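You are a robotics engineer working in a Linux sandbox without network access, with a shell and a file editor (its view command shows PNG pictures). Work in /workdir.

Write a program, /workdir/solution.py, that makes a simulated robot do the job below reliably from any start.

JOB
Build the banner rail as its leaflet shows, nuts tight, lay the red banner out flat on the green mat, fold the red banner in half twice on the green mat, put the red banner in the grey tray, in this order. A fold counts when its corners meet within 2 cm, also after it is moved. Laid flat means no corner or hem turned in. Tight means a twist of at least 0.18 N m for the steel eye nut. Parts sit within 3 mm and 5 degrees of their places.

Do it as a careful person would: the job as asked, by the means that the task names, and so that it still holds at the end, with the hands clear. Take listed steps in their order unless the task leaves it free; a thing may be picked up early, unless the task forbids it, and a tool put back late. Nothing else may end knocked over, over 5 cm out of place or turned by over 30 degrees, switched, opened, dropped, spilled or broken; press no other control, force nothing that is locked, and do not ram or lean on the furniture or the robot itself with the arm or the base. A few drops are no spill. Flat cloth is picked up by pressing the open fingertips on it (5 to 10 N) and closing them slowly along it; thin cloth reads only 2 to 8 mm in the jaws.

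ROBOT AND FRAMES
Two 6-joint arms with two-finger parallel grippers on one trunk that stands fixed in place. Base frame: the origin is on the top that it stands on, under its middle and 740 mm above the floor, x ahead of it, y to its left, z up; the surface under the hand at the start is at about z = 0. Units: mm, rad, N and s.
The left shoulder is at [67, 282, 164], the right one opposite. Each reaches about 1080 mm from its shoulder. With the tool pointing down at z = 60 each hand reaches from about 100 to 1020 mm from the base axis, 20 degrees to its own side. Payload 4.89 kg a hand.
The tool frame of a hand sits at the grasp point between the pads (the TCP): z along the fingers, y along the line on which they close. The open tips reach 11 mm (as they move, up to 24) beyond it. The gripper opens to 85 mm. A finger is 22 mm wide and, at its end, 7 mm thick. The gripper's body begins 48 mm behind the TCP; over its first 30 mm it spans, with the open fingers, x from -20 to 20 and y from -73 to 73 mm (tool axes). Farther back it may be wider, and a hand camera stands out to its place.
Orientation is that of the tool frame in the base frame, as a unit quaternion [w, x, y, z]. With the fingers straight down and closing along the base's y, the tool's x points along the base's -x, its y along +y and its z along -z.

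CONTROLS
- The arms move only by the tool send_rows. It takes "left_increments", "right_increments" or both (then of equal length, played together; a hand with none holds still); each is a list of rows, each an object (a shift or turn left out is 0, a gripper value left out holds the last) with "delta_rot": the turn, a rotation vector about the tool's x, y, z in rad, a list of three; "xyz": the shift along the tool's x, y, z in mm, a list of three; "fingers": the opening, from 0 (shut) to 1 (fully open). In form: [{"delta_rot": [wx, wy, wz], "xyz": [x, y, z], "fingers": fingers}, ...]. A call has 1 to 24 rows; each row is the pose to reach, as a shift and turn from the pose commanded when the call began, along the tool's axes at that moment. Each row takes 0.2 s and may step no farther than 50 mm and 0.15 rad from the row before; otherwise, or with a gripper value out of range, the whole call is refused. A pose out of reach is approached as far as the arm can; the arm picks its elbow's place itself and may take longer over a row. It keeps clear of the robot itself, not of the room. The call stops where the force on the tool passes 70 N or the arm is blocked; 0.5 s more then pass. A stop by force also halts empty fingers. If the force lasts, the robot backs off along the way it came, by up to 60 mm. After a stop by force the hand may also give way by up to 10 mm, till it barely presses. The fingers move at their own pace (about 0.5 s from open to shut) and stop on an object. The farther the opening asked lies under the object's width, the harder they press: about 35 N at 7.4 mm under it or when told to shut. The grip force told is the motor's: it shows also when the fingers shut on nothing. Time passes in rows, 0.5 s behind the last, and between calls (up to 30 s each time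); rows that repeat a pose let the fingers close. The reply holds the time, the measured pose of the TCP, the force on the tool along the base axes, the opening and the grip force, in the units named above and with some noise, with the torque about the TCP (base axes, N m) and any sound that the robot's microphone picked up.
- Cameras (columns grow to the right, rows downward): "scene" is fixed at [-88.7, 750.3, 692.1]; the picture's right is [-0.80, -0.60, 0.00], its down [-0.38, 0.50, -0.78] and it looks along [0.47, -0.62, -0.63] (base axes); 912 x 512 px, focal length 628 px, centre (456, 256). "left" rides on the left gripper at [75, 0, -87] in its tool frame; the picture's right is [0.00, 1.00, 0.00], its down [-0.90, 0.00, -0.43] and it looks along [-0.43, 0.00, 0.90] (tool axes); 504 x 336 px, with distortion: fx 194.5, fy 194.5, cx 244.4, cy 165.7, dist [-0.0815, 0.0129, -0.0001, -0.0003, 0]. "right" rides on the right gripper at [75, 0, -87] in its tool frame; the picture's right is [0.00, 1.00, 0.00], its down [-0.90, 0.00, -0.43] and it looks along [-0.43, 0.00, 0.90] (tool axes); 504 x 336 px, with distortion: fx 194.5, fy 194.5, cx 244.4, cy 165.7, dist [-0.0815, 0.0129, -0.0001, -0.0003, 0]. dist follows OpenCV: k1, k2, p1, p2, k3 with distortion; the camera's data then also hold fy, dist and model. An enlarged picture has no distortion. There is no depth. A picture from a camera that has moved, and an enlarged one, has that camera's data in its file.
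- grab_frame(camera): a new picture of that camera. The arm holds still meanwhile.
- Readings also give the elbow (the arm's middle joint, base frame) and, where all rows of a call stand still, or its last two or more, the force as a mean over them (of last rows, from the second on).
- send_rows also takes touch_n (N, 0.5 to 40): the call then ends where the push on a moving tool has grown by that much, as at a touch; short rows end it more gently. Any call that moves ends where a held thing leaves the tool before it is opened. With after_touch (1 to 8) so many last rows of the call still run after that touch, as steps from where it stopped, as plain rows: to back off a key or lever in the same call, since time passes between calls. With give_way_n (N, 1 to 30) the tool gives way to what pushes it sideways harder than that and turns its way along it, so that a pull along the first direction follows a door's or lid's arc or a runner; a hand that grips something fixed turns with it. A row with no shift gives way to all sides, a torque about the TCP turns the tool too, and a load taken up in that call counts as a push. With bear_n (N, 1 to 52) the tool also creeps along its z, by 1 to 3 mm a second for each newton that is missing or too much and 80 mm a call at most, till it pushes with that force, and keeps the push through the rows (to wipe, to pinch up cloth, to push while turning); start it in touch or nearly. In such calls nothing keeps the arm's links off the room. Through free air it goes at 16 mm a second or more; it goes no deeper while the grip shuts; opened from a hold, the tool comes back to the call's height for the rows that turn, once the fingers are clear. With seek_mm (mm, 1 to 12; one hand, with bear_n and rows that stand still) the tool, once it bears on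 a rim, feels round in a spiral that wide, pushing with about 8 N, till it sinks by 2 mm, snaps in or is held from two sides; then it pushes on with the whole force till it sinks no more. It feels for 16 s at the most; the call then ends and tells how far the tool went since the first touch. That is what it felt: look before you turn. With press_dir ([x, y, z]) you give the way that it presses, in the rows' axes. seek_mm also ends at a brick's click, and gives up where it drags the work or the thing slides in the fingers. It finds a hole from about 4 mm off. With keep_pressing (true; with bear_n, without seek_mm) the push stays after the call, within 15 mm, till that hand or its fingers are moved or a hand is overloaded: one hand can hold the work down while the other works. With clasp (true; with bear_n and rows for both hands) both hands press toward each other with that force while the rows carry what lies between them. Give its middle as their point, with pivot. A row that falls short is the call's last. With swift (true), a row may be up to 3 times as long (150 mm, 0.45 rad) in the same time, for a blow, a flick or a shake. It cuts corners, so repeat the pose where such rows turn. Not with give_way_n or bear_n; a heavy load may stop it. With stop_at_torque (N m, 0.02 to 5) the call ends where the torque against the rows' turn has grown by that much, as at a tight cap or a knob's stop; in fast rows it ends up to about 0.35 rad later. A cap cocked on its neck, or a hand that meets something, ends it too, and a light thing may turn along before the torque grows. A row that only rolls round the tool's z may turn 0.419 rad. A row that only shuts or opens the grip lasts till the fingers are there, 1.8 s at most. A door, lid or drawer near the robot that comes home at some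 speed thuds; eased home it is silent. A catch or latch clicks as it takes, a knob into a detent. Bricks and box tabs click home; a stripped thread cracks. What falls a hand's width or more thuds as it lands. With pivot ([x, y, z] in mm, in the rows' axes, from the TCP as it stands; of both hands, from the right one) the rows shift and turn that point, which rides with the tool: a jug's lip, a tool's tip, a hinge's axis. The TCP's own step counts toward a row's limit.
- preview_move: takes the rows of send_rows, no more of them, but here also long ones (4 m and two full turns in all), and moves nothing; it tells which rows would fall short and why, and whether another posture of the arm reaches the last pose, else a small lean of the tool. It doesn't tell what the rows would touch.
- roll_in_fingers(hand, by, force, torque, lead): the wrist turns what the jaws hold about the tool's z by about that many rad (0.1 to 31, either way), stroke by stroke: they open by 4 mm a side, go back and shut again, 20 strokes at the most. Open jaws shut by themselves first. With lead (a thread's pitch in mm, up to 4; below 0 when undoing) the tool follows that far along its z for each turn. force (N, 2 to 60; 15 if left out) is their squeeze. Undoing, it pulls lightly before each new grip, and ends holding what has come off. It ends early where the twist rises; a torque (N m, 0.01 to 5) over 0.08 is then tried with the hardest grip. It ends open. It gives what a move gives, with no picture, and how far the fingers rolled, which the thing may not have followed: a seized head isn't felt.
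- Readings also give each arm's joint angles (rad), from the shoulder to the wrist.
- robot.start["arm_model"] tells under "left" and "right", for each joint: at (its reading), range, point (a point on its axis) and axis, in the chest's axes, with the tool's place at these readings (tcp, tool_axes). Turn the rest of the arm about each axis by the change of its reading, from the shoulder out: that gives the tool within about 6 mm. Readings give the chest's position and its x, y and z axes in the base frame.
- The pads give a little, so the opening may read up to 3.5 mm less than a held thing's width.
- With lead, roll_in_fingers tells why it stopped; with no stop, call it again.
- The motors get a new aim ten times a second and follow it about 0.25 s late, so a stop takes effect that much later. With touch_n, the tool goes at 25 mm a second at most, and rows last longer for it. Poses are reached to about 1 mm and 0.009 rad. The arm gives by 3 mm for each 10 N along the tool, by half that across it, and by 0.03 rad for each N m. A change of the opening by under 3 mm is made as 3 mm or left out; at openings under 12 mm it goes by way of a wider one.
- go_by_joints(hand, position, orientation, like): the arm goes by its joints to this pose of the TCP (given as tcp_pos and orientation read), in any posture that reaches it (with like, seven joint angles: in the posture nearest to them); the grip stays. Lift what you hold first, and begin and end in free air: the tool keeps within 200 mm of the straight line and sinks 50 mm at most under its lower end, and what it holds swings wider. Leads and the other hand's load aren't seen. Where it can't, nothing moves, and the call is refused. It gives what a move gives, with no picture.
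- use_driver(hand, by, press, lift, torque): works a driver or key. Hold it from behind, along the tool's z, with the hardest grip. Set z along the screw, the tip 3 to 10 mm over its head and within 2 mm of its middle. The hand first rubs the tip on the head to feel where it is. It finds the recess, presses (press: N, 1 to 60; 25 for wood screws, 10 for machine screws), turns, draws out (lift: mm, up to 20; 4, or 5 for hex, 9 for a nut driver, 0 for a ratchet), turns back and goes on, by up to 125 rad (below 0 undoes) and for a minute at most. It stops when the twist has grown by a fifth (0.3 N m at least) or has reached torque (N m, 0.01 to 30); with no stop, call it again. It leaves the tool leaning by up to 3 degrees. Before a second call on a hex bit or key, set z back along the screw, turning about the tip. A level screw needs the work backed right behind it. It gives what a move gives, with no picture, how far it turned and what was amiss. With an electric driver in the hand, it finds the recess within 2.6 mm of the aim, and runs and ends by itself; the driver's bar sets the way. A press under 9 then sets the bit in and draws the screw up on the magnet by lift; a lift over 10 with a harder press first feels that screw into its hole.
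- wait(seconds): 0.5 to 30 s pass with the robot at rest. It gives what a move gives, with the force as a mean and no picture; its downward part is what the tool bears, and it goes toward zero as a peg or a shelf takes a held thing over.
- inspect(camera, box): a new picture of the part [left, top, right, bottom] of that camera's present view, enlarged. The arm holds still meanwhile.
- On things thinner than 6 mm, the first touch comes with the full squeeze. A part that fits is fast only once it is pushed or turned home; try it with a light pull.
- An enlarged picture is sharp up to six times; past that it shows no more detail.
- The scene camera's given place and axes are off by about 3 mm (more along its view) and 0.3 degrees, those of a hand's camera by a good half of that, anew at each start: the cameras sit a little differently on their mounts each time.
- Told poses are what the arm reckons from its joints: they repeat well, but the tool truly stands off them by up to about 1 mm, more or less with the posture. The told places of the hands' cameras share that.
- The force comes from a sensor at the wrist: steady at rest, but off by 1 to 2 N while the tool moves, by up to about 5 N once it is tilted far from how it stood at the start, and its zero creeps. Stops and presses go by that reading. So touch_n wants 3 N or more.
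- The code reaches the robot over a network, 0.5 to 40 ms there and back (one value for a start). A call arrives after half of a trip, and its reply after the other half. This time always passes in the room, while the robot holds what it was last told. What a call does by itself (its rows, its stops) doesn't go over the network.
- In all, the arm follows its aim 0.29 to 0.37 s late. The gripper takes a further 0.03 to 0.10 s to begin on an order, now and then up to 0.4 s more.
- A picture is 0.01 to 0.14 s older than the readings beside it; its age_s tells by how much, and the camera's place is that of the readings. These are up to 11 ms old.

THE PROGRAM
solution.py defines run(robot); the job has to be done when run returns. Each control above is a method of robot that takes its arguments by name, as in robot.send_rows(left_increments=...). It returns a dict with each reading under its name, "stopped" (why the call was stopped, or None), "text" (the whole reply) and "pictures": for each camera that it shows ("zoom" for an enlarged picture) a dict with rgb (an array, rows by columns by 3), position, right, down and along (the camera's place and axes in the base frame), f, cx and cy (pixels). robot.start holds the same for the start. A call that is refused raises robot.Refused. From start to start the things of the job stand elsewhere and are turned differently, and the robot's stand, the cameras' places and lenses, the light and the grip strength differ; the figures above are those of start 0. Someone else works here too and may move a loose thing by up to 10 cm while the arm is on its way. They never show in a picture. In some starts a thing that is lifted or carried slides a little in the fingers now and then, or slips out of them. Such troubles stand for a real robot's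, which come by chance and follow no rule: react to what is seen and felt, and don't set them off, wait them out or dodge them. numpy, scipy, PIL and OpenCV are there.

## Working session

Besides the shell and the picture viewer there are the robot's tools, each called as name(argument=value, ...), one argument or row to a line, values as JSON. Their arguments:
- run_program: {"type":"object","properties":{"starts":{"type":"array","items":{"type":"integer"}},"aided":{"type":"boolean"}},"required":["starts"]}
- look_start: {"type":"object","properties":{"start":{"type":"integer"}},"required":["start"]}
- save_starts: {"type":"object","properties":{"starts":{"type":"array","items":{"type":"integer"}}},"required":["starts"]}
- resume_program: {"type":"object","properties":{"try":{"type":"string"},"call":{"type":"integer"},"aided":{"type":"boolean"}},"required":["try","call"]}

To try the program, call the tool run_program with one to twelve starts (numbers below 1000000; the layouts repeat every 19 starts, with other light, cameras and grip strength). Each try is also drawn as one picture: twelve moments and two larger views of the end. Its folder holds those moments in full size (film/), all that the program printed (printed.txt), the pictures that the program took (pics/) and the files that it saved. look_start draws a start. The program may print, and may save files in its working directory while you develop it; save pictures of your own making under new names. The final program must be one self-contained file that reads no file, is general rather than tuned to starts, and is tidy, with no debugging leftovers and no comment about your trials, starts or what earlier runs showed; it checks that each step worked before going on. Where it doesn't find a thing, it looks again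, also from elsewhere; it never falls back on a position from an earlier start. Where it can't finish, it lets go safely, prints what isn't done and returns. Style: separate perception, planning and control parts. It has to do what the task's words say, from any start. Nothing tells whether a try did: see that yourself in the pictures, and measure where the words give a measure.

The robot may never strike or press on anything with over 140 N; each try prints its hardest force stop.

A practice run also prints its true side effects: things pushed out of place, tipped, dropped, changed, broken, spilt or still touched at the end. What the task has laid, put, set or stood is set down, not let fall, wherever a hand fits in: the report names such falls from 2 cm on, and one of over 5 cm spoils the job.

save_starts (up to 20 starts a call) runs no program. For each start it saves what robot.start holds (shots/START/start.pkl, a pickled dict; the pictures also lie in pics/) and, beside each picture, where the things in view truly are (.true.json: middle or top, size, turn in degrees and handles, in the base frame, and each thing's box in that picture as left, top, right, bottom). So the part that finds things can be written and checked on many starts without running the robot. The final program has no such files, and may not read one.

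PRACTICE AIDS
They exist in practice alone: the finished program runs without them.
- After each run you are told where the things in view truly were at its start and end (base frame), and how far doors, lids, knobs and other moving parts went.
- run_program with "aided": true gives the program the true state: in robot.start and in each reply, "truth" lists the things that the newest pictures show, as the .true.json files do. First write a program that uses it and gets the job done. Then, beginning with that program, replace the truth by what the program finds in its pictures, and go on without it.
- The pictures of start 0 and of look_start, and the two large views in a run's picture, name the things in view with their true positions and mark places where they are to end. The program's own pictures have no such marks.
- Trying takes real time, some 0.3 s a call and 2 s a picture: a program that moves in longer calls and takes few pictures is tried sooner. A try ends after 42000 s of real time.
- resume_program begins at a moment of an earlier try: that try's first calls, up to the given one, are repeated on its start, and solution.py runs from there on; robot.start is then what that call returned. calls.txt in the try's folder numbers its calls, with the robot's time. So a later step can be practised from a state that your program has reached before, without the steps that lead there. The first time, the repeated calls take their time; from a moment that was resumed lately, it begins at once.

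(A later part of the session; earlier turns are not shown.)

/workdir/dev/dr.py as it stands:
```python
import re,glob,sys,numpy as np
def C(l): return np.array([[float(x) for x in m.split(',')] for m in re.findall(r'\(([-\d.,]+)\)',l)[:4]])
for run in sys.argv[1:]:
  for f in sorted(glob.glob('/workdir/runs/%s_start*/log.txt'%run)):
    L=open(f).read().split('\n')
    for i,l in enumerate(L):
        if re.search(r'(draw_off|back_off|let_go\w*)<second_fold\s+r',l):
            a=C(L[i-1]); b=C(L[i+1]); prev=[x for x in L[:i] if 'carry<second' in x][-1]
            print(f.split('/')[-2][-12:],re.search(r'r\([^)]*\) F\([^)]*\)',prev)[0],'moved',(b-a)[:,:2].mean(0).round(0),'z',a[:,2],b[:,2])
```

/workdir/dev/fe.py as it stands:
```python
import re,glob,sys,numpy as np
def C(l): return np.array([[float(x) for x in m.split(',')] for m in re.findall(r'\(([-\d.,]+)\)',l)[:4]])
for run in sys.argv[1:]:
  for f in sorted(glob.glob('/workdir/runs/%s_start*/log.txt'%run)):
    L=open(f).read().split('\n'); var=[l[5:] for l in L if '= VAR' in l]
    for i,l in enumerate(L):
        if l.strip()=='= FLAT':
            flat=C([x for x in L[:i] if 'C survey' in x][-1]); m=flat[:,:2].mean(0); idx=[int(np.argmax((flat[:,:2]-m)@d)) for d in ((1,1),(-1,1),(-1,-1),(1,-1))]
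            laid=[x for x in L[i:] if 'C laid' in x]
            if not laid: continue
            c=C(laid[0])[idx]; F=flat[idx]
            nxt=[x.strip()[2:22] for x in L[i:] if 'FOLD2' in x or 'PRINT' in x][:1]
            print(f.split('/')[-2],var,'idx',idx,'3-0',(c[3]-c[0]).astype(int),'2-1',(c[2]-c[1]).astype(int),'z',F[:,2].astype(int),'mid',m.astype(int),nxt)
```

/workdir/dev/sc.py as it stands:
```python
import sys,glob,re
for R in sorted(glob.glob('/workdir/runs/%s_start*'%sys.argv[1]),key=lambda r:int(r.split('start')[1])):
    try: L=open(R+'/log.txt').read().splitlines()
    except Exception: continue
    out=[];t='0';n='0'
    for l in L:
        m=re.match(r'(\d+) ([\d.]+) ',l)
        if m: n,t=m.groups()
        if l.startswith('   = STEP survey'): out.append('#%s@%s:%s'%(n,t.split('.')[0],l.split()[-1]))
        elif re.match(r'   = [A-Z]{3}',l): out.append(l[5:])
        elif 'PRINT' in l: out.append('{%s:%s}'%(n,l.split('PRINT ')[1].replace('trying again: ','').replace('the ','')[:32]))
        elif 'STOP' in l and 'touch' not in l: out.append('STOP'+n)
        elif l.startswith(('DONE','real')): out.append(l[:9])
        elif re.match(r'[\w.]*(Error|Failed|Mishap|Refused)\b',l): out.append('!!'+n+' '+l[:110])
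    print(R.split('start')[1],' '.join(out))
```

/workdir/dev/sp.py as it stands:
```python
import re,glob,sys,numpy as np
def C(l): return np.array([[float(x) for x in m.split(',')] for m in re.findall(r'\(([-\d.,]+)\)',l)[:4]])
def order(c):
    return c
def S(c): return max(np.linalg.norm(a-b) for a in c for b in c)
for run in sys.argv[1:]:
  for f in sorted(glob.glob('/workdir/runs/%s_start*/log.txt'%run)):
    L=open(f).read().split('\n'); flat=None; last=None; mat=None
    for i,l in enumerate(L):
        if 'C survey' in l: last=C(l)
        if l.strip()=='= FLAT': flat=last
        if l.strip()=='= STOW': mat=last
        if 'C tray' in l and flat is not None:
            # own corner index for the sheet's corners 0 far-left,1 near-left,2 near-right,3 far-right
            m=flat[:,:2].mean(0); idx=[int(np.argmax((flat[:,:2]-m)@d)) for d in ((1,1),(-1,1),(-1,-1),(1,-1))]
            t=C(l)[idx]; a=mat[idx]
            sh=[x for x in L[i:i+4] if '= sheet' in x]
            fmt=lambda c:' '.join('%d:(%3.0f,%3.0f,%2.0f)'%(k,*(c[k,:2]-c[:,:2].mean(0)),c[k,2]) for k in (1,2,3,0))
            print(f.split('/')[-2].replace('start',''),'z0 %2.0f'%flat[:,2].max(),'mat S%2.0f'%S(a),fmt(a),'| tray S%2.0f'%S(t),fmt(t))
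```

run_program(
  starts=[366,367,368,369,370,371,372,373,374,375,376,377],
  aided=true,
)

```text
start 366: the program ran to its end; ended at 221 s after 134 calls; force stops 0; side effects: none; picture: runs/080_start366/film.png
truly, at the start (base frame, mm): black clamp strip middle [384.0, 306.0, 5.0], turned 0.0 degrees; white nylon spacer middle [284.0, 445.0, 5.0], turned 137.0 degrees; white nylon spacer middle [442.0, 401.0, 5.0], turned 87.0 degrees; steel eye nut middle [171.0, 362.0, 8.0], turned -104.0 degrees; steel eye nut middle [281.0, 382.0, 8.0], turned -63.0 degrees; red banner middle [353.0, -125.0, 26.0], its own corners [[233.0, -179.0, 4.0], [344.0, -186.0, 4.0], [462.0, -229.0, 18.0], [304.0, -120.0, 53.0]], 21% lying open; green mat top [372.0, -100.0, 3.0], turned -90.0 degrees; grey tray top [332.0, -533.0, 4.0], turned -93.0 degrees; banner rail leaflet middle [648.0, 210.0, 133.0], turned -90.0 degrees
truly, at the end (base frame, mm): black clamp strip middle [384.0, 306.0, 5.0], turned 0.0 degrees; white nylon spacer middle [284.0, 445.0, 5.0], turned 137.0 degrees; white nylon spacer middle [442.0, 401.0, 5.0], turned 87.0 degrees; steel eye nut middle [171.0, 362.0, 8.0], turned -104.0 degrees; steel eye nut middle [281.0, 382.0, 8.0], turned -63.0 degrees; red banner middle [358.0, -536.0, 9.0], its own corners [[462.0, -595.0, 9.0], [468.0, -594.0, 5.0], [468.0, -597.0, 7.0], [460.0, -597.0, 8.0]], 26% lying open; green mat top [372.0, -100.0, 3.0], turned -90.0 degrees; grey tray top [332.0, -533.0, 4.0], turned -93.0 degrees; banner rail middle [372.0, 235.0, 29.0], turned 0.0 degrees; grey tray middle [332.0, -533.0, 18.0], turned -93.0 degrees; banner rail leaflet middle [648.0, 210.0, 133.0], turned -90.0 degrees

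start 367: the program ran to its end; ended at 523 s after 306 calls; force stops 0; side effects: none; picture: runs/080_start367/film.png
truly, at the start (base frame, mm): black clamp strip middle [307.0, 479.0, 5.0], turned 5.0 degrees; white nylon spacer middle [198.0, 357.0, 5.0], turned -131.0 degrees; white nylon spacer middle [392.0, 359.0, 5.0], turned -49.0 degrees; steel eye nut middle [495.0, 335.0, 8.0], turned 146.0 degrees; steel eye nut middle [453.0, 406.0, 8.0], turned 52.0 degrees; red banner middle [347.0, -101.0, 27.0], its own corners [[226.0, -152.0, 4.0], [336.0, -159.0, 4.0], [480.0, -197.0, 12.0], [363.0, -36.0, 52.0]], 23% lying open; green mat top [372.0, -50.0, 3.0], turned -90.0 degrees
truly, at the end (base frame, mm): black clamp strip middle [307.0, 479.0, 5.0], turned 5.0 degrees; white nylon spacer middle [198.0, 357.0, 5.0], turned -131.0 degrees; white nylon spacer middle [392.0, 359.0, 5.0], turned -49.0 degrees; steel eye nut middle [495.0, 335.0, 8.0], turned 146.0 degrees; steel eye nut middle [453.0, 406.0, 8.0], turned 52.0 degrees; red banner middle [318.0, -69.0, 7.0], its own corners [[261.0, -177.0, 13.0], [258.0, -177.0, 4.0], [253.0, -176.0, 7.0], [252.0, -168.0, 14.0]], 27% lying open; green mat top [372.0, -50.0, 3.0], turned -90.0 degrees; grey tray top [317.0, -473.0, 4.0], turned -102.0 degrees; banner rail middle [372.0, 285.0, 29.0], turned 0.0 degrees; banner rail leaflet middle [644.0, 250.0, 133.0], turned -90.0 degrees; grey tray middle [317.0, -473.0, 18.0], turned -102.0 degrees

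start 368: the program ran to its end; ended at 398 s after 241 calls; force stops 0; side effects: none; picture: runs/080_start368/film.png
truly, at the start (base frame, mm): black clamp strip middle [291.0, 327.0, 5.0], turned -10.0 degrees; white nylon spacer middle [506.0, 321.0, 5.0], turned -42.0 degrees; white nylon spacer middle [386.0, 446.0, 5.0], turned -62.0 degrees; steel eye nut middle [317.0, 457.0, 8.0], turned -10.0 degrees; steel eye nut middle [453.0, 474.0, 8.0], turned 43.0 degrees; red banner middle [330.0, -58.0, 24.0], its own corners [[265.0, -158.0, 4.0], [351.0, -159.0, 4.0], [498.0, -65.0, 10.0], [323.0, 27.0, 30.0]], 23% lying open; green mat top [372.0, -100.0, 3.0], turned -90.0 degrees; grey tray top [389.0, -511.0, 4.0], turned -88.0 degrees; banner rail leaflet middle [644.0, 200.0, 133.0], turned -90.0 degrees; banner rail middle [372.0, 235.0, 29.0], turned 0.0 degrees
truly, at the end (base frame, mm): black clamp strip middle [291.0, 327.0, 5.0], turned -10.0 degrees; white nylon spacer middle [506.0, 321.0, 5.0], turned -42.0 degrees; white nylon spacer middle [386.0, 446.0, 5.0], turned -62.0 degrees; steel eye nut middle [317.0, 457.0, 8.0], turned -10.0 degrees; steel eye nut middle [453.0, 474.0, 8.0], turned 43.0 degrees; red banner middle [415.0, -512.0, 9.0], its own corners [[531.0, -554.0, 7.0], [526.0, -558.0, 7.0], [530.0, -549.0, 15.0], [532.0, -555.0, 5.0]], 26% lying open; green mat top [372.0, -100.0, 3.0], turned -90.0 degrees; grey tray top [389.0, -511.0, 4.0], turned -88.0 degrees; banner rail middle [372.0, 235.0, 29.0], turned 0.0 degrees; grey tray middle [389.0, -511.0, 18.0], turned -88.0 degrees; banner rail leaflet middle [644.0, 200.0, 133.0], turned -90.0 degrees

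start 369: the program ran to its end; ended at 203 s after 124 calls; force stops 0; side effects: none; picture: runs/080_start369/film.png
truly, at the start (base frame, mm): black clamp strip middle [250.0, 261.0, 5.0], turned 8.0 degrees; white nylon spacer middle [261.0, 424.0, 5.0], turned 77.0 degrees; steel eye nut middle [275.0, 364.0, 8.0], turned -162.0 degrees; steel eye nut middle [355.0, 340.0, 8.0], turned 119.0 degrees; red banner middle [389.0, -202.0, 25.0], its own corners [[265.0, -253.0, 4.0], [371.0, -257.0, 4.0], [490.0, -324.0, 4.0], [447.0, -146.0, 5.0]], 25% lying open; green mat top [322.0, -150.0, 3.0], turned -90.0 degrees; grey tray top [380.0, -557.0, 4.0], turned -87.0 degrees; banner rail leaflet middle [594.0, 150.0, 133.0], turned -90.0 degrees
truly, at the end (base frame, mm): black clamp strip middle [250.0, 261.0, 5.0], turned 8.0 degrees; white nylon spacer middle [261.0, 424.0, 5.0], turned 77.0 degrees; steel eye nut middle [275.0, 364.0, 8.0], turned -162.0 degrees; steel eye nut middle [355.0, 340.0, 8.0], turned 119.0 degrees; red banner middle [411.0, -557.0, 9.0], its own corners [[515.0, -615.0, 12.0], [513.0, -623.0, 5.0], [519.0, -610.0, 7.0], [512.0, -619.0, 7.0]], 25% lying open; green mat top [322.0, -150.0, 3.0], turned -90.0 degrees; grey tray top [380.0, -557.0, 4.0], turned -87.0 degrees; banner rail middle [322.0, 185.0, 29.0], turned 0.0 degrees; grey tray middle [380.0, -557.0, 18.0], turned -87.0 degrees; banner rail leaflet middle [594.0, 150.0, 133.0], turned -90.0 degrees

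start 370: the program ran to its end; ended at 177 s after 101 calls; force stops 0; side effects: none; picture: runs/080_start370/film.png
truly, at the start (base frame, mm): black clamp strip middle [335.0, 309.0, 5.0], turned 5.0 degrees; white nylon spacer middle [228.0, 432.0, 5.0], turned 68.0 degrees; white nylon spacer middle [340.0, 411.0, 5.0], turned 73.0 degrees; steel eye nut middle [478.0, 378.0, 8.0], turned -180.0 degrees; steel eye nut middle [388.0, 449.0, 8.0], turned -36.0 degrees; red banner middle [359.0, -37.0, 25.0], its own corners [[294.0, -137.0, 4.0], [380.0, -95.0, 4.0], [520.0, -39.0, 22.0], [330.0, -47.0, 69.0]], 22% lying open; green mat top [372.0, -100.0, 3.0], turned -90.0 degrees; grey tray top [382.0, -515.0, 4.0], turned -91.0 degrees; banner rail leaflet middle [644.0, 200.0, 133.0], turned -90.0 degrees
truly, at the end (base frame, mm): black clamp strip middle [335.0, 309.0, 5.0], turned 5.0 degrees; white nylon spacer middle [228.0, 432.0, 5.0], turned 68.0 degrees; white nylon spacer middle [340.0, 411.0, 5.0], turned 73.0 degrees; steel eye nut middle [478.0, 378.0, 8.0], turned -180.0 degrees; steel eye nut middle [388.0, 449.0, 8.0], turned -36.0 degrees; red banner middle [412.0, -524.0, 8.0], its own corners [[519.0, -583.0, 11.0], [517.0, -589.0, 5.0], [517.0, -592.0, 6.0], [512.0, -591.0, 8.0]], 25% lying open; green mat top [372.0, -100.0, 3.0], turned -90.0 degrees; grey tray top [382.0, -515.0, 4.0], turned -91.0 degrees; banner rail middle [372.0, 235.0, 29.0], turned 0.0 degrees; grey tray middle [382.0, -515.0, 18.0], turned -91.0 degrees; banner rail leaflet middle [644.0, 200.0, 133.0], turned -90.0 degrees

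start 371: the program ran to its end; ended at 217 s after 133 calls; force stops 0; side effects: none; picture: runs/080_start371/film.png
truly, at the start (base frame, mm): black clamp strip middle [373.0, 311.0, 5.0], turned -3.0 degrees; white nylon spacer middle [296.0, 388.0, 5.0], turned -124.0 degrees; white nylon spacer middle [523.0, 387.0, 5.0], turned 88.0 degrees; steel eye nut middle [383.0, 373.0, 8.0], turned -99.0 degrees; red banner middle [320.0, -47.0, 24.0], its own corners [[256.0, -169.0, 4.0], [353.0, -109.0, 8.0], [435.0, -65.0, 4.0], [280.0, 10.0, 51.0]], 22% lying open; green mat top [372.0, -100.0, 3.0], turned -90.0 degrees; grey tray top [331.0, -548.0, 4.0], turned -96.0 degrees; banner rail leaflet middle [646.0, 218.0, 133.0], turned -89.0 degrees; banner rail middle [372.0, 235.0, 29.0], turned 0.0 degrees
truly, at the end (base frame, mm): black clamp strip middle [373.0, 311.0, 5.0], turned -3.0 degrees; white nylon spacer middle [296.0, 388.0, 5.0], turned -124.0 degrees; white nylon spacer middle [523.0, 387.0, 5.0], turned 88.0 degrees; steel eye nut middle [383.0, 373.0, 8.0], turned -99.0 degrees; red banner middle [360.0, -546.0, 9.0], its own corners [[457.0, -620.0, 8.0], [462.0, -610.0, 5.0], [463.0, -615.0, 6.0], [451.0, -620.0, 6.0]], 26% lying open; green mat top [372.0, -100.0, 3.0], turned -90.0 degrees; grey tray top [331.0, -548.0, 4.0], turned -96.0 degrees; banner rail middle [372.0, 235.0, 29.0], turned 0.0 degrees; grey tray middle [331.0, -548.0, 18.0], turned -96.0 degrees; banner rail leaflet middle [646.0, 218.0, 133.0], turned -89.0 degrees

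start 372: the program ran to its end; ended at 327 s after 191 calls; force stops 0; side effects: none; picture: runs/080_start372/film.png
truly, at the start (base frame, mm): black clamp strip middle [342.0, 320.0, 5.0], turned 4.0 degrees; white nylon spacer middle [219.0, 421.0, 5.0], turned -105.0 degrees; white nylon spacer middle [376.0, 406.0, 5.0], turned -48.0 degrees; steel eye nut middle [328.0, 385.0, 8.0], turned 74.0 degrees; steel eye nut middle [450.0, 418.0, 8.0], turned -160.0 degrees; red banner middle [399.0, -164.0, 27.0], its own corners [[323.0, -252.0, 4.0], [410.0, -221.0, 4.0], [537.0, -193.0, 4.0], [370.0, -95.0, 33.0]], 21% lying open; green mat top [372.0, -100.0, 3.0], turned -90.0 degrees; grey tray top [443.0, -546.0, 4.0], turned -91.0 degrees; banner rail leaflet middle [644.0, 200.0, 133.0], turned -90.0 degrees; banner rail middle [372.0, 235.0, 29.0], turned 0.0 degrees
truly, at the end (base frame, mm): black clamp strip middle [342.0, 320.0, 5.0], turned 4.0 degrees; white nylon spacer middle [219.0, 421.0, 5.0], turned -105.0 degrees; white nylon spacer middle [376.0, 406.0, 5.0], turned -48.0 degrees; steel eye nut middle [328.0, 385.0, 8.0], turned 74.0 degrees; steel eye nut middle [450.0, 418.0, 8.0], turned -160.0 degrees; red banner middle [473.0, -544.0, 11.0], its own corners [[574.0, -606.0, 9.0], [566.0, -619.0, 5.0], [574.0, -610.0, 13.0], [573.0, -609.0, 5.0]], 25% lying open; green mat top [372.0, -100.0, 3.0], turned -90.0 degrees; grey tray top [443.0, -546.0, 4.0], turned -91.0 degrees; banner rail middle [372.0, 235.0, 29.0], turned 0.0 degrees; grey tray middle [443.0, -546.0, 18.0], turned -91.0 degrees; banner rail leaflet middle [644.0, 200.0, 133.0], turned -90.0 degrees

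start 373: the program ran to its end; ended at 495 s after 283 calls; force stops 0; side effects: none; picture: runs/080_start373/film.png
truly, at the start (base frame, mm): black clamp strip middle [364.0, 271.0, 5.0], turned -1.0 degrees; white nylon spacer middle [446.0, 372.0, 5.0], turned 63.0 degrees; white nylon spacer middle [175.0, 391.0, 5.0], turned -85.0 degrees; steel eye nut middle [37.0, 172.0, 8.0], turned -7.0 degrees; steel eye nut middle [375.0, 348.0, 8.0], turned 125.0 degrees; red banner middle [367.0, -94.0, 25.0], its own corners [[288.0, -198.0, 4.0], [391.0, -157.0, 4.0], [525.0, -120.0, 6.0], [369.0, -22.0, 29.0]], 23% lying open; green mat top [372.0, -150.0, 3.0], turned -90.0 degrees; grey tray top [401.0, -581.0, 4.0], turned -84.0 degrees; banner rail leaflet middle [644.0, 150.0, 133.0], turned -90.0 degrees; banner rail middle [372.0, 185.0, 29.0], turned 0.0 degrees
truly, at the end (base frame, mm): black clamp strip middle [364.0, 271.0, 5.0], turned -1.0 degrees; white nylon spacer middle [446.0, 372.0, 5.0], turned 63.0 degrees; white nylon spacer middle [175.0, 391.0, 5.0], turned -85.0 degrees; steel eye nut middle [37.0, 172.0, 8.0], turned -7.0 degrees; steel eye nut middle [375.0, 348.0, 8.0], turned 125.0 degrees; red banner middle [427.0, -577.0, 9.0], its own corners [[541.0, -619.0, 10.0], [537.0, -627.0, 5.0], [539.0, -624.0, 7.0], [535.0, -631.0, 11.0]], 26% lying open; green mat top [372.0, -150.0, 3.0], turned -90.0 degrees; grey tray top [401.0, -581.0, 4.0], turned -84.0 degrees; banner rail middle [372.0, 185.0, 29.0], turned 0.0 degrees; grey tray middle [401.0, -581.0, 18.0], turned -84.0 degrees; banner rail leaflet middle [644.0, 150.0, 133.0], turned -90.0 degrees

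start 374: the program ran to its end; ended at 521 s after 309 calls; force stops 0; side effects: banner is still touched; picture: runs/080_start374/film.png
truly, at the start (base frame, mm): black clamp strip middle [297.0, 254.0, 5.0], turned 179.0 degrees; white nylon spacer middle [365.0, 319.0, 5.0], turned 155.0 degrees; white nylon spacer middle [40.0, 226.0, 5.0], turned -77.0 degrees; steel eye nut middle [259.0, 411.0, 8.0], turned 128.0 degrees; steel eye nut middle [90.0, 282.0, 8.0], turned 79.0 degrees; red banner middle [314.0, -169.0, 24.0], its own corners [[216.0, -249.0, 4.0], [309.0, -219.0, 4.0], [466.0, -239.0, 4.0], [333.0, -106.0, 39.0]], 24% lying open; green mat top [322.0, -150.0, 3.0], turned -90.0 degrees; grey tray top [319.0, -582.0, 4.0], turned -82.0 degrees; banner rail leaflet middle [594.0, 150.0, 133.0], turned -90.0 degrees
truly, at the end (base frame, mm): black clamp strip middle [297.0, 254.0, 5.0], turned 179.0 degrees; white nylon spacer middle [365.0, 319.0, 5.0], turned 155.0 degrees; white nylon spacer middle [40.0, 226.0, 5.0], turned -77.0 degrees; steel eye nut middle [259.0, 411.0, 8.0], turned 128.0 degrees; steel eye nut middle [90.0, 282.0, 8.0], turned 79.0 degrees; red banner middle [296.0, -112.0, 16.0], its own corners [[198.0, -231.0, 22.0], [231.0, -284.0, 13.0], [455.0, 0.0, 14.0], [208.0, 78.0, 7.0]], 48% lying open; green mat top [322.0, -150.0, 3.0], turned -90.0 degrees; grey tray top [319.0, -582.0, 4.0], turned -82.0 degrees; banner rail middle [322.0, 185.0, 29.0], turned 0.0 degrees; grey tray middle [319.0, -582.0, 18.0], turned -82.0 degrees; banner rail leaflet middle [594.0, 150.0, 133.0], turned -90.0 degrees

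start 375: the program ran to its end; ended at 521 s after 314 calls; force stops 0; side effects: banner is still touched; picture: runs/080_start375/film.png
truly, at the start (base frame, mm): black clamp strip middle [323.0, 244.0, 5.0], turned -1.0 degrees; white nylon spacer middle [51.0, 286.0, 5.0], turned 14.0 degrees; white nylon spacer middle [378.0, 402.0, 5.0], turned -44.0 degrees; steel eye nut middle [282.0, 403.0, 8.0], turned 101.0 degrees; steel eye nut middle [423.0, 355.0, 8.0], turned 171.0 degrees; red banner middle [326.0, -177.0, 23.0], its own corners [[211.0, -254.0, 4.0], [317.0, -257.0, 4.0], [479.0, -253.0, 4.0], [343.0, -102.0, 4.0]], 31% lying open; green mat top [322.0, -150.0, 3.0], turned -90.0 degrees; grey tray top [358.0, -594.0, 4.0], turned -96.0 degrees; banner rail leaflet middle [594.0, 150.0, 133.0], turned -90.0 degrees
truly, at the end (base frame, mm): black clamp strip middle [323.0, 244.0, 5.0], turned -1.0 degrees; white nylon spacer middle [51.0, 286.0, 5.0], turned 14.0 degrees; white nylon spacer middle [378.0, 402.0, 5.0], turned -44.0 degrees; steel eye nut middle [282.0, 403.0, 8.0], turned 101.0 degrees; steel eye nut middle [423.0, 355.0, 8.0], turned 171.0 degrees; red banner middle [258.0, -72.0, 12.0], its own corners [[193.0, -169.0, 16.0], [195.0, -163.0, 9.0], [196.0, -167.0, 14.0], [186.0, -159.0, 5.0]], 23% lying open; green mat top [322.0, -150.0, 3.0], turned -90.0 degrees; banner rail middle [322.0, 185.0, 29.0], turned 0.0 degrees; banner rail leaflet middle [600.0, 152.0, 133.0], turned -89.0 degrees

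start 376: the program ran to its end; ended at 179 s after 99 calls; force stops 0; side effects: none; picture: runs/080_start376/film.png
truly, at the start (base frame, mm): black clamp strip middle [300.0, 311.0, 5.0], turned 4.0 degrees; white nylon spacer middle [300.0, 430.0, 5.0], turned 51.0 degrees; white nylon spacer middle [260.0, 397.0, 5.0], turned -105.0 degrees; steel eye nut middle [381.0, 442.0, 8.0], turned -59.0 degrees; steel eye nut middle [477.0, 400.0, 8.0], turned 154.0 degrees; red banner middle [340.0, -57.0, 23.0], its own corners [[254.0, -171.0, 4.0], [360.0, -141.0, 4.0], [504.0, -59.0, 4.0], [342.0, 12.0, 29.0]], 24% lying open; green mat top [372.0, -100.0, 3.0], turned -90.0 degrees; grey tray top [465.0, -527.0, 4.0], turned -78.0 degrees; banner rail leaflet middle [644.0, 200.0, 133.0], turned -90.0 degrees
truly, at the end (base frame, mm): black clamp strip middle [300.0, 311.0, 5.0], turned 4.0 degrees; white nylon spacer middle [300.0, 430.0, 5.0], turned 51.0 degrees; white nylon spacer middle [260.0, 397.0, 5.0], turned -105.0 degrees; steel eye nut middle [381.0, 442.0, 8.0], turned -59.0 degrees; steel eye nut middle [477.0, 400.0, 8.0], turned 154.0 degrees; red banner middle [495.0, -523.0, 9.0], its own corners [[612.0, -552.0, 10.0], [610.0, -561.0, 5.0], [612.0, -559.0, 7.0], [608.0, -559.0, 8.0]], 26% lying open; green mat top [372.0, -100.0, 3.0], turned -90.0 degrees; grey tray top [465.0, -527.0, 4.0], turned -78.0 degrees; banner rail middle [372.0, 235.0, 29.0], turned 0.0 degrees; grey tray middle [465.0, -527.0, 18.0], turned -78.0 degrees; banner rail leaflet middle [644.0, 200.0, 133.0], turned -90.0 degrees

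start 377: the program ran to its end; ended at 203 s after 123 calls; force stops 0; side effects: none; picture: runs/080_start377/film.png
truly, at the start (base frame, mm): black clamp strip middle [372.0, 307.0, 5.0], turned 0.0 degrees; white nylon spacer middle [173.0, 244.0, 5.0], turned -60.0 degrees; white nylon spacer middle [538.0, 456.0, 5.0], turned -4.0 degrees; steel eye nut middle [388.0, 450.0, 8.0], turned 37.0 degrees; steel eye nut middle [263.0, 356.0, 8.0], turned 108.0 degrees; red banner middle [349.0, -110.0, 24.0], its own corners [[230.0, -148.0, 4.0], [325.0, -173.0, 4.0], [469.0, -217.0, 4.0], [399.0, -54.0, 20.0]], 23% lying open; green mat top [372.0, -100.0, 3.0], turned -90.0 degrees; grey tray top [461.0, -540.0, 4.0], turned -93.0 degrees; banner rail leaflet middle [644.0, 200.0, 133.0], turned -90.0 degrees; banner rail middle [372.0, 235.0, 29.0], turned 0.0 degrees
truly, at the end (base frame, mm): black clamp strip middle [372.0, 307.0, 5.0], turned 0.0 degrees; white nylon spacer middle [173.0, 244.0, 5.0], turned -60.0 degrees; white nylon spacer middle [538.0, 456.0, 5.0], turned -4.0 degrees; steel eye nut middle [388.0, 450.0, 8.0], turned 37.0 degrees; steel eye nut middle [263.0, 356.0, 8.0], turned 108.0 degrees; red banner middle [491.0, -542.0, 10.0], its own corners [[596.0, -604.0, 10.0], [596.0, -600.0, 5.0], [597.0, -602.0, 7.0], [590.0, -609.0, 7.0]], 26% lying open; green mat top [372.0, -100.0, 3.0], turned -90.0 degrees; grey tray top [461.0, -540.0, 4.0], turned -93.0 degrees; banner rail middle [372.0, 235.0, 29.0], turned 0.0 degrees; grey tray middle [461.0, -540.0, 18.0], turned -93.0 degrees; banner rail leaflet middle [644.0, 200.0, 133.0], turned -90.0 degrees
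```

```bash
cd /workdir && python dev/sc.py 080 | sed 's/STOP[0-9]* //g'; python dev/dr.py 080; python dev/fe.py 080
```

```text
366 VAR0 #5@3:0.21/o0.21 COR OPP #32@49:0.57/o0.57 COR OPP NXT0 #67@110:0.97/o0.95 WIP #78@127:0.97/o0.95 STR #86@136:1.02/o1.00 FLAT FOLD2 #112@183:0.27/S20 JUT4,6 STOW WID4.3 END/S9 JUT7,6 STOWED1 DONE real 895.
367 VAR1 #5@3:0.22/o0.23 COR OPP NXT0 #40@64:0.89/o0.89 COR OPP NONXT #68@110:0.61/o0.59 COR OPP NXT0 #103@169:0.98/o0.98 WIP #114@187:0.99/o0.99 FLAT FOLD2 #140@235:0.27/S12 JUT1,7 STOW WID4.4 END/S16 JUT2,14 STOWED0 #163@278:0.22/S16 COR OPP NXT0 #203@348:0.51/o0.52 COR OPP NXT0 #238@409:0.94/o0.94 WIP #249@426:0.95/o0.95 STR #257@437:1.00/o1.00 SCR #270@457:0.97/o0.97 PLA #278@468:1.00/o0.98 FLAT FOLD2 !!303 SystemError: dev time limit real 1800
368 VAR0 #5@3:0.22/o0.23 COR OPP NONXT #35@49:0.35/o0.35 COR OPP NONXT #64@97:0.47/o0.46 COR OPP NONXT #90@140:0.59/o0.56 {99:fingers did not get banner} #103@156:0.58/o0.55 COR OPP #127@200:0.48/o0.46 COR OPP NXT0 #163@261:1.00/o0.97 WIP #177@279:1.02/o0.99 PLA #185@289:1.02/o1.00 STR #193@298:1.03/o0.99 FLAT FOLD2 #219@350:0.27/S13 JUT3,5 STOW WID5.6 END/S13 JUT3,8 STOWED1 DONE real 1431
369 VAR1 #8@7:0.25/o0.25 COR OPP NXT0 #44@65:1.01/o0.97 WIP #55@82:1.00/o0.96 STR #63@91:1.00/o0.97 SCR #76@109:1.03/o0.98 FLAT FOLD2 #102@165:0.28/S14 JUT3,6 STOW WID4.4 END/S14 JUT3,6 STOWED1 DONE real 729.
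370 VAR0 #5@3:0.22/o0.22 COR OPP NXT0 #42@67:1.00/o0.98 WIP #53@85:1.00/o0.98 FLAT FOLD2 #79@132:0.27/S12 JUT3,7 STOW WID4.5 END/S11 JUT3,8 STOWED1 DONE real 690.
371 VAR1 #5@4:0.21/o0.22 COR OPP #32@48:0.63/o0.61 COR OPP NXT0 #66@108:0.99/o0.97 WIP #77@124:0.99/o0.97 STR #85@134:1.01/o0.99 FLAT FOLD2 #111@179:0.27/S13 JUT3,5 STOW WID4.8 END/S15 JUT6,4 STOWED1 DONE real 823.
372 VAR0 #5@3:0.21/o0.21 COR OPP NONXT #31@48:0.48/o0.45 COR OPP NONXT #61@95:0.45/o0.44 COR OPP NONXT #89@143:0.54/o0.51 COR OPP NXT0 #124@204:0.98/o0.96 WIP #135@221:0.99/o0.97 STR #143@231:1.02/o0.99 FLAT FOLD2 #169@287:0.27/S16 JUT2,9 STOW WID4.0 END/S16 JUT4,11 STOWED1 DONE real 1232
373 VAR1 #5@4:0.23/o0.23 COR OPP NXT0 #39@64:1.00/o0.98 WIP #50@80:1.00/o0.98 STR #58@90:1.02/o1.00 FLAT FOLD2 #84@144:0.27/S16 JUT2,8 STOW WID5.2 END/S18 JUT2,15 STOWED0 #107@194:0.22/S18 COR OPP NONXT #132@238:0.43/o0.42 COR OPP NONXT #159@281:0.64/o0.62 COR OPP #186@325:0.58/o0.56 COR OPP NXT0 #221@384:1.01/o1.00 WIP #232@403:1.02/o1.00 FLAT FOLD2 #258@450:0.27/S15 JUT1,9 STOW WID5.6 END/S13 JUT2,10 STOWED1 DONE real 1752
374 VAR0 #5@3:0.23/o0.24 COR OPP NXT0 #41@64:0.98/o0.97 WIP #52@80:0.98/o0.97 STR #60@89:1.01/o1.00 PLA #68@99:1.01/o0.99 FLAT FOLD2 #94@152:0.27/S12 JUT4,9 STOW WID5.6 END/S19 JUT2,15 STOWED0 #117@198:0.23/S19 COR OPP NXT0 #164@273:0.84/o0.83 HEM+1 #176@294:0.99/o0.97 WIP #187@313:0.99/o0.98 STR #195@322:1.01/o0.98 FLAT FOLD2 #221@376:0.26/S14 JUT3,14 STOW WID4.0 END/S19 JUT5,18 STOWED0 #244@419:0.24/S19 COR NOOPP #256@441:0.26/o0.25 COR NOOPP #268@463:0.23/o0.23 COR OPP NXT0 !!303 SystemError: dev time limit real 1832
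375 VAR1 #5@3:0.32/o0.31 COR OPP NXT0 #39@61:1.00/o0.96 WIP #50@79:1.00/o0.96 STR #58@89:1.04/o1.00 FLAT {73:first fold is not even} #80@122:0.38/P7 COR OPP NONXT #109@168:0.62/o0.60 COR OPP NXT0 #143@228:1.03/o0.99 WIP #154@246:1.03/o0.99 FLAT {169:first fold is not even} #176@280:0.38/P11 COR OPP NONXT #203@326:0.63/o0.59 COR OPP NXT0 #238@387:1.01/o0.97 WIP #249@406:1.01/o0.97 STR #257@416:1.04/o0.99 PLA #265@427:1.03/o0.98 STR #273@437:1.05/o1.00 FLAT FOLD2 #299@494:0.28/S16 JUT2,10 STOW WID4.8 !!311 SystemError: dev time limit real 1651
376 VAR0 #5@4:0.24/o0.24 COR OPP NXT0 #40@66:1.00/o0.99 WIP #51@84:1.01/o1.00 FLAT FOLD2 #77@140:0.27/S9 JUT2,5 STOW WID4.1 END/S10 JUT2,7 STOWED1 DONE real 704.
377 VAR1 #5@4:0.22/o0.23 COR OPP NXT0 #40@66:1.00/o0.97 WIP #51@83:1.00/o0.97 PLA #59@93:1.00/o0.98 STR #67@103:1.02/o1.00 STR #75@113:1.03/o1.00 FLAT FOLD2 #101@163:0.28/S14 JUT2,5 STOW WID4.4 END/S11 JUT4,7 STOWED1 DONE real 699.
080_start366 r(250.8,-125.6,32.0) F(-2.1,2.8,3.5) moved [-4.  2.] z [23.  4.  5.  7.] [15.  4.  6.  7.]
080_start367 r(260.7,-125.6,33.0) F(1.0,3.3,3.7) moved [-3.  2.] z [23.  4.  6. 17.] [7. 4. 6. 7.]
080_start367 r(258.8,-127.0,32.0) F(0.5,2.2,0.2) moved [-6.  4.] z [28.  4.  9. 24.] [13.  4.  7. 14.]
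080_start368 r(258.4,-129.2,31.9) F(1.1,0.2,0.9) moved [-2.  2.] z [ 6. 10. 24.  4.] [ 6.  5. 14.  4.]
080_start369 r(198.6,-127.9,32.3) F(-1.5,0.5,-2.3) moved [-2.  2.] z [19.  5.  7.  6.] [10.  4.  5.  4.]
080_start370 r(256.9,-128.0,33.0) F(0.0,2.0,2.0) moved [-2.  2.] z [27.  4.  4. 11.] [8. 4. 4. 6.]
080_start371 r(250.3,-126.2,32.6) F(-1.2,4.8,1.8) moved [-2.  1.] z [12.  5.  7. 11.] [6. 4. 5. 4.]
080_start372 r(265.3,-132.9,33.1) F(1.0,3.8,2.3) moved [-7.  6.] z [10. 11. 30.  4.] [ 7.  4. 11.  4.]
080_start373 r(253.3,-127.5,33.2) F(1.5,2.0,4.7) moved [-3.  2.] z [28.  4.  6. 18.] [9. 4. 6. 6.]
080_start373 r(259.4,-128.0,32.4) F(0.0,3.3,2.8) moved [-2.  2.] z [19.  4.  6. 23.] [6. 4. 6. 8.]
080_start374 r(203.5,-125.4,32.5) F(1.8,1.9,1.3) moved [-2.  1.] z [17.  4.  5.  7.] [12.  4.  5.  6.]
080_start374 r(208.6,-125.2,33.6) F(1.1,1.3,2.5) moved [-2.  2.] z [ 6.  6. 15.  4.] [ 6.  6. 10.  4.]
080_start375 r(203.0,-130.3,32.6) F(0.9,0.8,4.8) moved [-2.  1.] z [20.  4.  8. 12.] [9. 4. 6. 4.]
080_start376 r(257.0,-130.5,33.3) F(2.4,4.0,5.3) moved [-2.  1.] z [19.  4.  6. 14.] [7. 4. 6. 6.]
080_start377 r(251.9,-127.8,33.7) F(-0.5,3.0,5.7) moved [-4.  4.] z [26.  5.  6. 18.] [9. 4. 5. 6.]
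080_start366 ['VAR0'] idx [0, 1, 2, 3] 3-0 [-7 -1  1] 2-1 [-6  0  1] z [5 4 4 4] mid [386 -44] ['FOLD2']
080_start367 ['VAR1'] idx [0, 1, 2, 3] 3-0 [-4 -3  1] 2-1 [-6 -2  2] z [4 7 4 4] mid [388  -2] ['FOLD2']
080_start367 ['VAR1'] idx [0, 1, 2, 3] 3-0 [-9 -1  1] 2-1 [-5  1  4] z [4 4 9 4] mid [375  -7] ['FOLD2']
080_start368 ['VAR0'] idx [2, 3, 0, 1] 3-0 [-5  0  8] 2-1 [-2  0  2] z [ 6  5  4 10] mid [377 -78] ['FOLD2']
080_start369 ['VAR1'] idx [0, 1, 2, 3] 3-0 [-9 -1 11] 2-1 [-6  1  3] z [ 4  4  5 14] mid [ 332 -109] ['FOLD2']
080_start370 ['VAR0'] idx [0, 1, 2, 3] 3-0 [-8  3  5] 2-1 [-7  3  0] z [4 6 4 7] mid [387 -48] ['FOLD2']
080_start371 ['VAR1'] idx [0, 1, 2, 3] 3-0 [-9 -1  2] 2-1 [-4  0  2] z [4 4 4 9] mid [372 -74] ['FOLD2']
080_start372 ['VAR0'] idx [2, 3, 0, 1] 3-0 [-7  1 13] 2-1 [-2 -1  6] z [ 4  6  9 14] mid [385 -43] ['FOLD2']
080_start373 ['VAR1'] idx [0, 1, 2, 3] 3-0 [-5  3  2] 2-1 [-3  0  2] z [4 4 4 4] mid [389 -95] ['FOLD2']
080_start373 ['VAR1'] idx [0, 1, 2, 3] 3-0 [-6 -1  1] 2-1 [ 0 -7  2] z [4 4 4 4] mid [ 390 -101] ['FOLD2']
080_start374 ['VAR0'] idx [0, 1, 2, 3] 3-0 [-13  -2  11] 2-1 [-7  2  2] z [ 4 14  4 14] mid [318 -98] ['FOLD2']
080_start374 ['VAR0'] idx [2, 3, 0, 1] 3-0 [-5 -7 11] 2-1 [-1 -1  2] z [ 4 13  4 13] mid [ 350 -119] ['FOLD2']
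080_start375 ['VAR1'] idx [0, 1, 2, 3] 3-0 [-7  3  2] 2-1 [-5  2  4] z [4 4 7 4] mid [340 -96] ['INT trying again: th']
080_start375 ['VAR1'] idx [0, 1, 2, 3] 3-0 [-6  0  7] 2-1 [-3  4  7] z [5 5 9 9] mid [340 -99] ['INT trying again: th']
080_start375 ['VAR1'] idx [0, 1, 2, 3] 3-0 [-4 -4  4] 2-1 [-5  2  3] z [4 7 7 8] mid [ 324 -103] ['FOLD2']
080_start376 ['VAR0'] idx [0, 1, 2, 3] 3-0 [-6  0  2] 2-1 [-5 -1  2] z [4 6 4 4] mid [393 -49] ['FOLD2']
080_start377 ['VAR1'] idx [0, 1, 2, 3] 3-0 [-6  1  2] 2-1 [-7  0  1] z [5 4 4 4] mid [383 -56] ['FOLD2']
```

```bash
cd /workdir && python dev/sp.py 080 | uniq; grep -n -B6 "first fold is not even" runs/080_start375/log.txt | cut -c1-220
```

```text
080_366 z0  5 mat S20 1:(  4, -5, 4) 2:( -4, -4, 6) 3:( -2, 14, 7) 0:(  2, -4,15) | tray S 9 1:(  4,  2, 5) 2:(  4, -1, 7) 3:( -4, -1, 8) 0:( -2,  1, 9)
080_367 z0  7 mat S12 1:(  3, -1, 4) 2:( -3, -2, 6) 3:( -5,  6, 7) 0:(  4, -2, 7) | tray S16 1:( -0, -6, 5) 2:(  2, -3, 9) 3:( -6,  0, 9) 0:(  4,  8,10)
080_368 z0 10 mat S13 1:(  2, -0, 4) 2:(  0, -0, 6) 3:( -5,  4, 5) 0:(  2, -2,14) | tray S13 1:(  2, -1, 5) 2:(  1,  0, 7) 3:( -4, -4, 7) 0:(  0,  5,15)
080_369 z0 14 mat S14 1:(  6, -2, 4) 2:(  1, -1, 5) 3:( -7,  4, 4) 0:( -1, -2,10) | tray S14 1:( -2, -6, 5) 2:(  4,  7, 7) 3:( -3, -2, 7) 0:(  0,  2,12)
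080_370 z0  7 mat S12 1:(  4, -0, 4) 2:( -3,  3, 4) 3:( -3,  4, 6) 0:(  3, -6, 8) | tray S11 1:(  1, -0, 5) 2:(  1, -3, 6) 3:( -4, -2, 8) 0:(  3,  6,11)
080_371 z0  9 mat S13 1:(  6, -2, 4) 2:(  0, -1, 5) 3:( -6,  5, 4) 0:( -0, -3, 6) | tray S15 1:(  4,  6, 5) 2:(  5,  1, 6) 3:( -7, -4, 6) 0:( -1, -4, 8)
080_372 z0 14 mat S16 1:(  4,  2, 4) 2:(  4,  0, 7) 3:( -9,  4, 4) 0:(  2, -6,10) | tray S16 1:(  1,  2, 5) 2:(  2,  5, 9) 3:( -6, -8, 5) 0:(  2,  1,13)
080_373 z0  4 mat S16 1:(  6, -1, 4) 2:(  2, -1, 6) 3:( -8,  6, 6) 0:(  2, -5, 9) | tray S18 1:(  1, -1, 5) 2:(  2,  0, 7) 3:( -4, -8, 7) 0:(  2,  9,10)
080_373 z0  4 mat S15 1:(  2,  2, 4) 2:(  1, -0, 6) 3:( -7,  4, 8) 0:(  3, -6, 6) | tray S13 1:( -1, -2, 5) 2:(  1,  1, 7) 3:( -3, -6,11) 0:(  3,  6,10)
080_374 z0 14 mat S12 1:(  1, -0, 4) 2:( -4,  0, 5) 3:( -2,  2, 6) 0:(  5, -2,12) | tray S19 1:(  1, -4, 5) 2:(  1, -6, 6) 3:( -1, -1, 9) 0:( -0, 12,12)
080_374 z0 13 mat S14 1:( -1, -1, 4) 2:( -1, -2, 6) 3:( -5,  3, 6) 0:(  8, -1,10) | tray S19 1:(  1, -5, 5) 2:(  2, -4, 7) 3:( -4, -4, 8) 0:(  0, 13,11)
080_376 z0  6 mat S 9 1:(  4,  0, 4) 2:( -2,  0, 6) 3:( -4,  3, 6) 0:(  2, -4, 7) | tray S10 1:( -0, -3, 5) 2:(  2, -1, 7) 3:( -2, -1, 8) 0:(  2,  6,10)
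080_377 z0  5 mat S14 1:(  8,  1, 4) 2:( -0,  2, 5) 3:( -6,  4, 6) 0:( -0, -6, 9) | tray S11 1:(  1,  4, 5) 2:(  2,  2, 7) 3:( -5, -5, 7) 0:(  1, -0,10)
117-72 110.7 draw_off<first_fold  r(206.5,68.4,98.9) F(1.1,0.4,0.0) T-0.11 j1.24 w38.1 
118-   C v (480,-181,4) (202,-181,4) (197,-179,8) (473,-178,6) open 0.52 top 24.0
119-73 112.5 find_flap<fold  r(339.8,-149.6,294.6) F(0.5,0.2,-0.1) T-0.02 j0.41 w85.1 
120-   C v (480,-181,4) (202,-181,4) (197,-179,8) (473,-178,6) open 0.51 top 24.0
121-74   pic 020_find_flap
122-   = sheet sides (227.1,278.6,218.3,289.9) gaps (9.7,0.8,3.8,1.6) dents (2.0,5.0,1.3,3.0) skew 10 (477.1,43.7) (198.6,34.7) (189.8,-183.4) (479.8,-183.4)
123:   PRINT trying again: the first fold is not even
--
276-168 268.1 draw_off<first_fold  r(205.0,68.5,98.6) F(1.4,0.6,0.3) T-0.13 j1.24 w38.1 
277-   C v (478,-180,4) (202,-181,4) (199,-177,11) (472,-180,11) open 0.51 top 25.0
278-169 269.8 find_flap<fold  r(340.3,-149.8,295.2) F(0.4,-0.1,0.1) T0.01 j0.41 w85.1 
279-   C v (478,-180,4) (202,-181,4) (199,-177,11) (472,-180,11) open 0.51 top 24.0
280-170   pic 042_find_flap
281-   = sheet sides (228.1,279.8,218.8,290.1) gaps (8.6,1.1,3.7,2.6) dents (3.0,4.7,2.9,2.7) skew 12 (478.6,42.6) (198.8,35.0) (188.5,-183.5) (478.6,-185.5)
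282:   PRINT trying again: the first fold is not even
```

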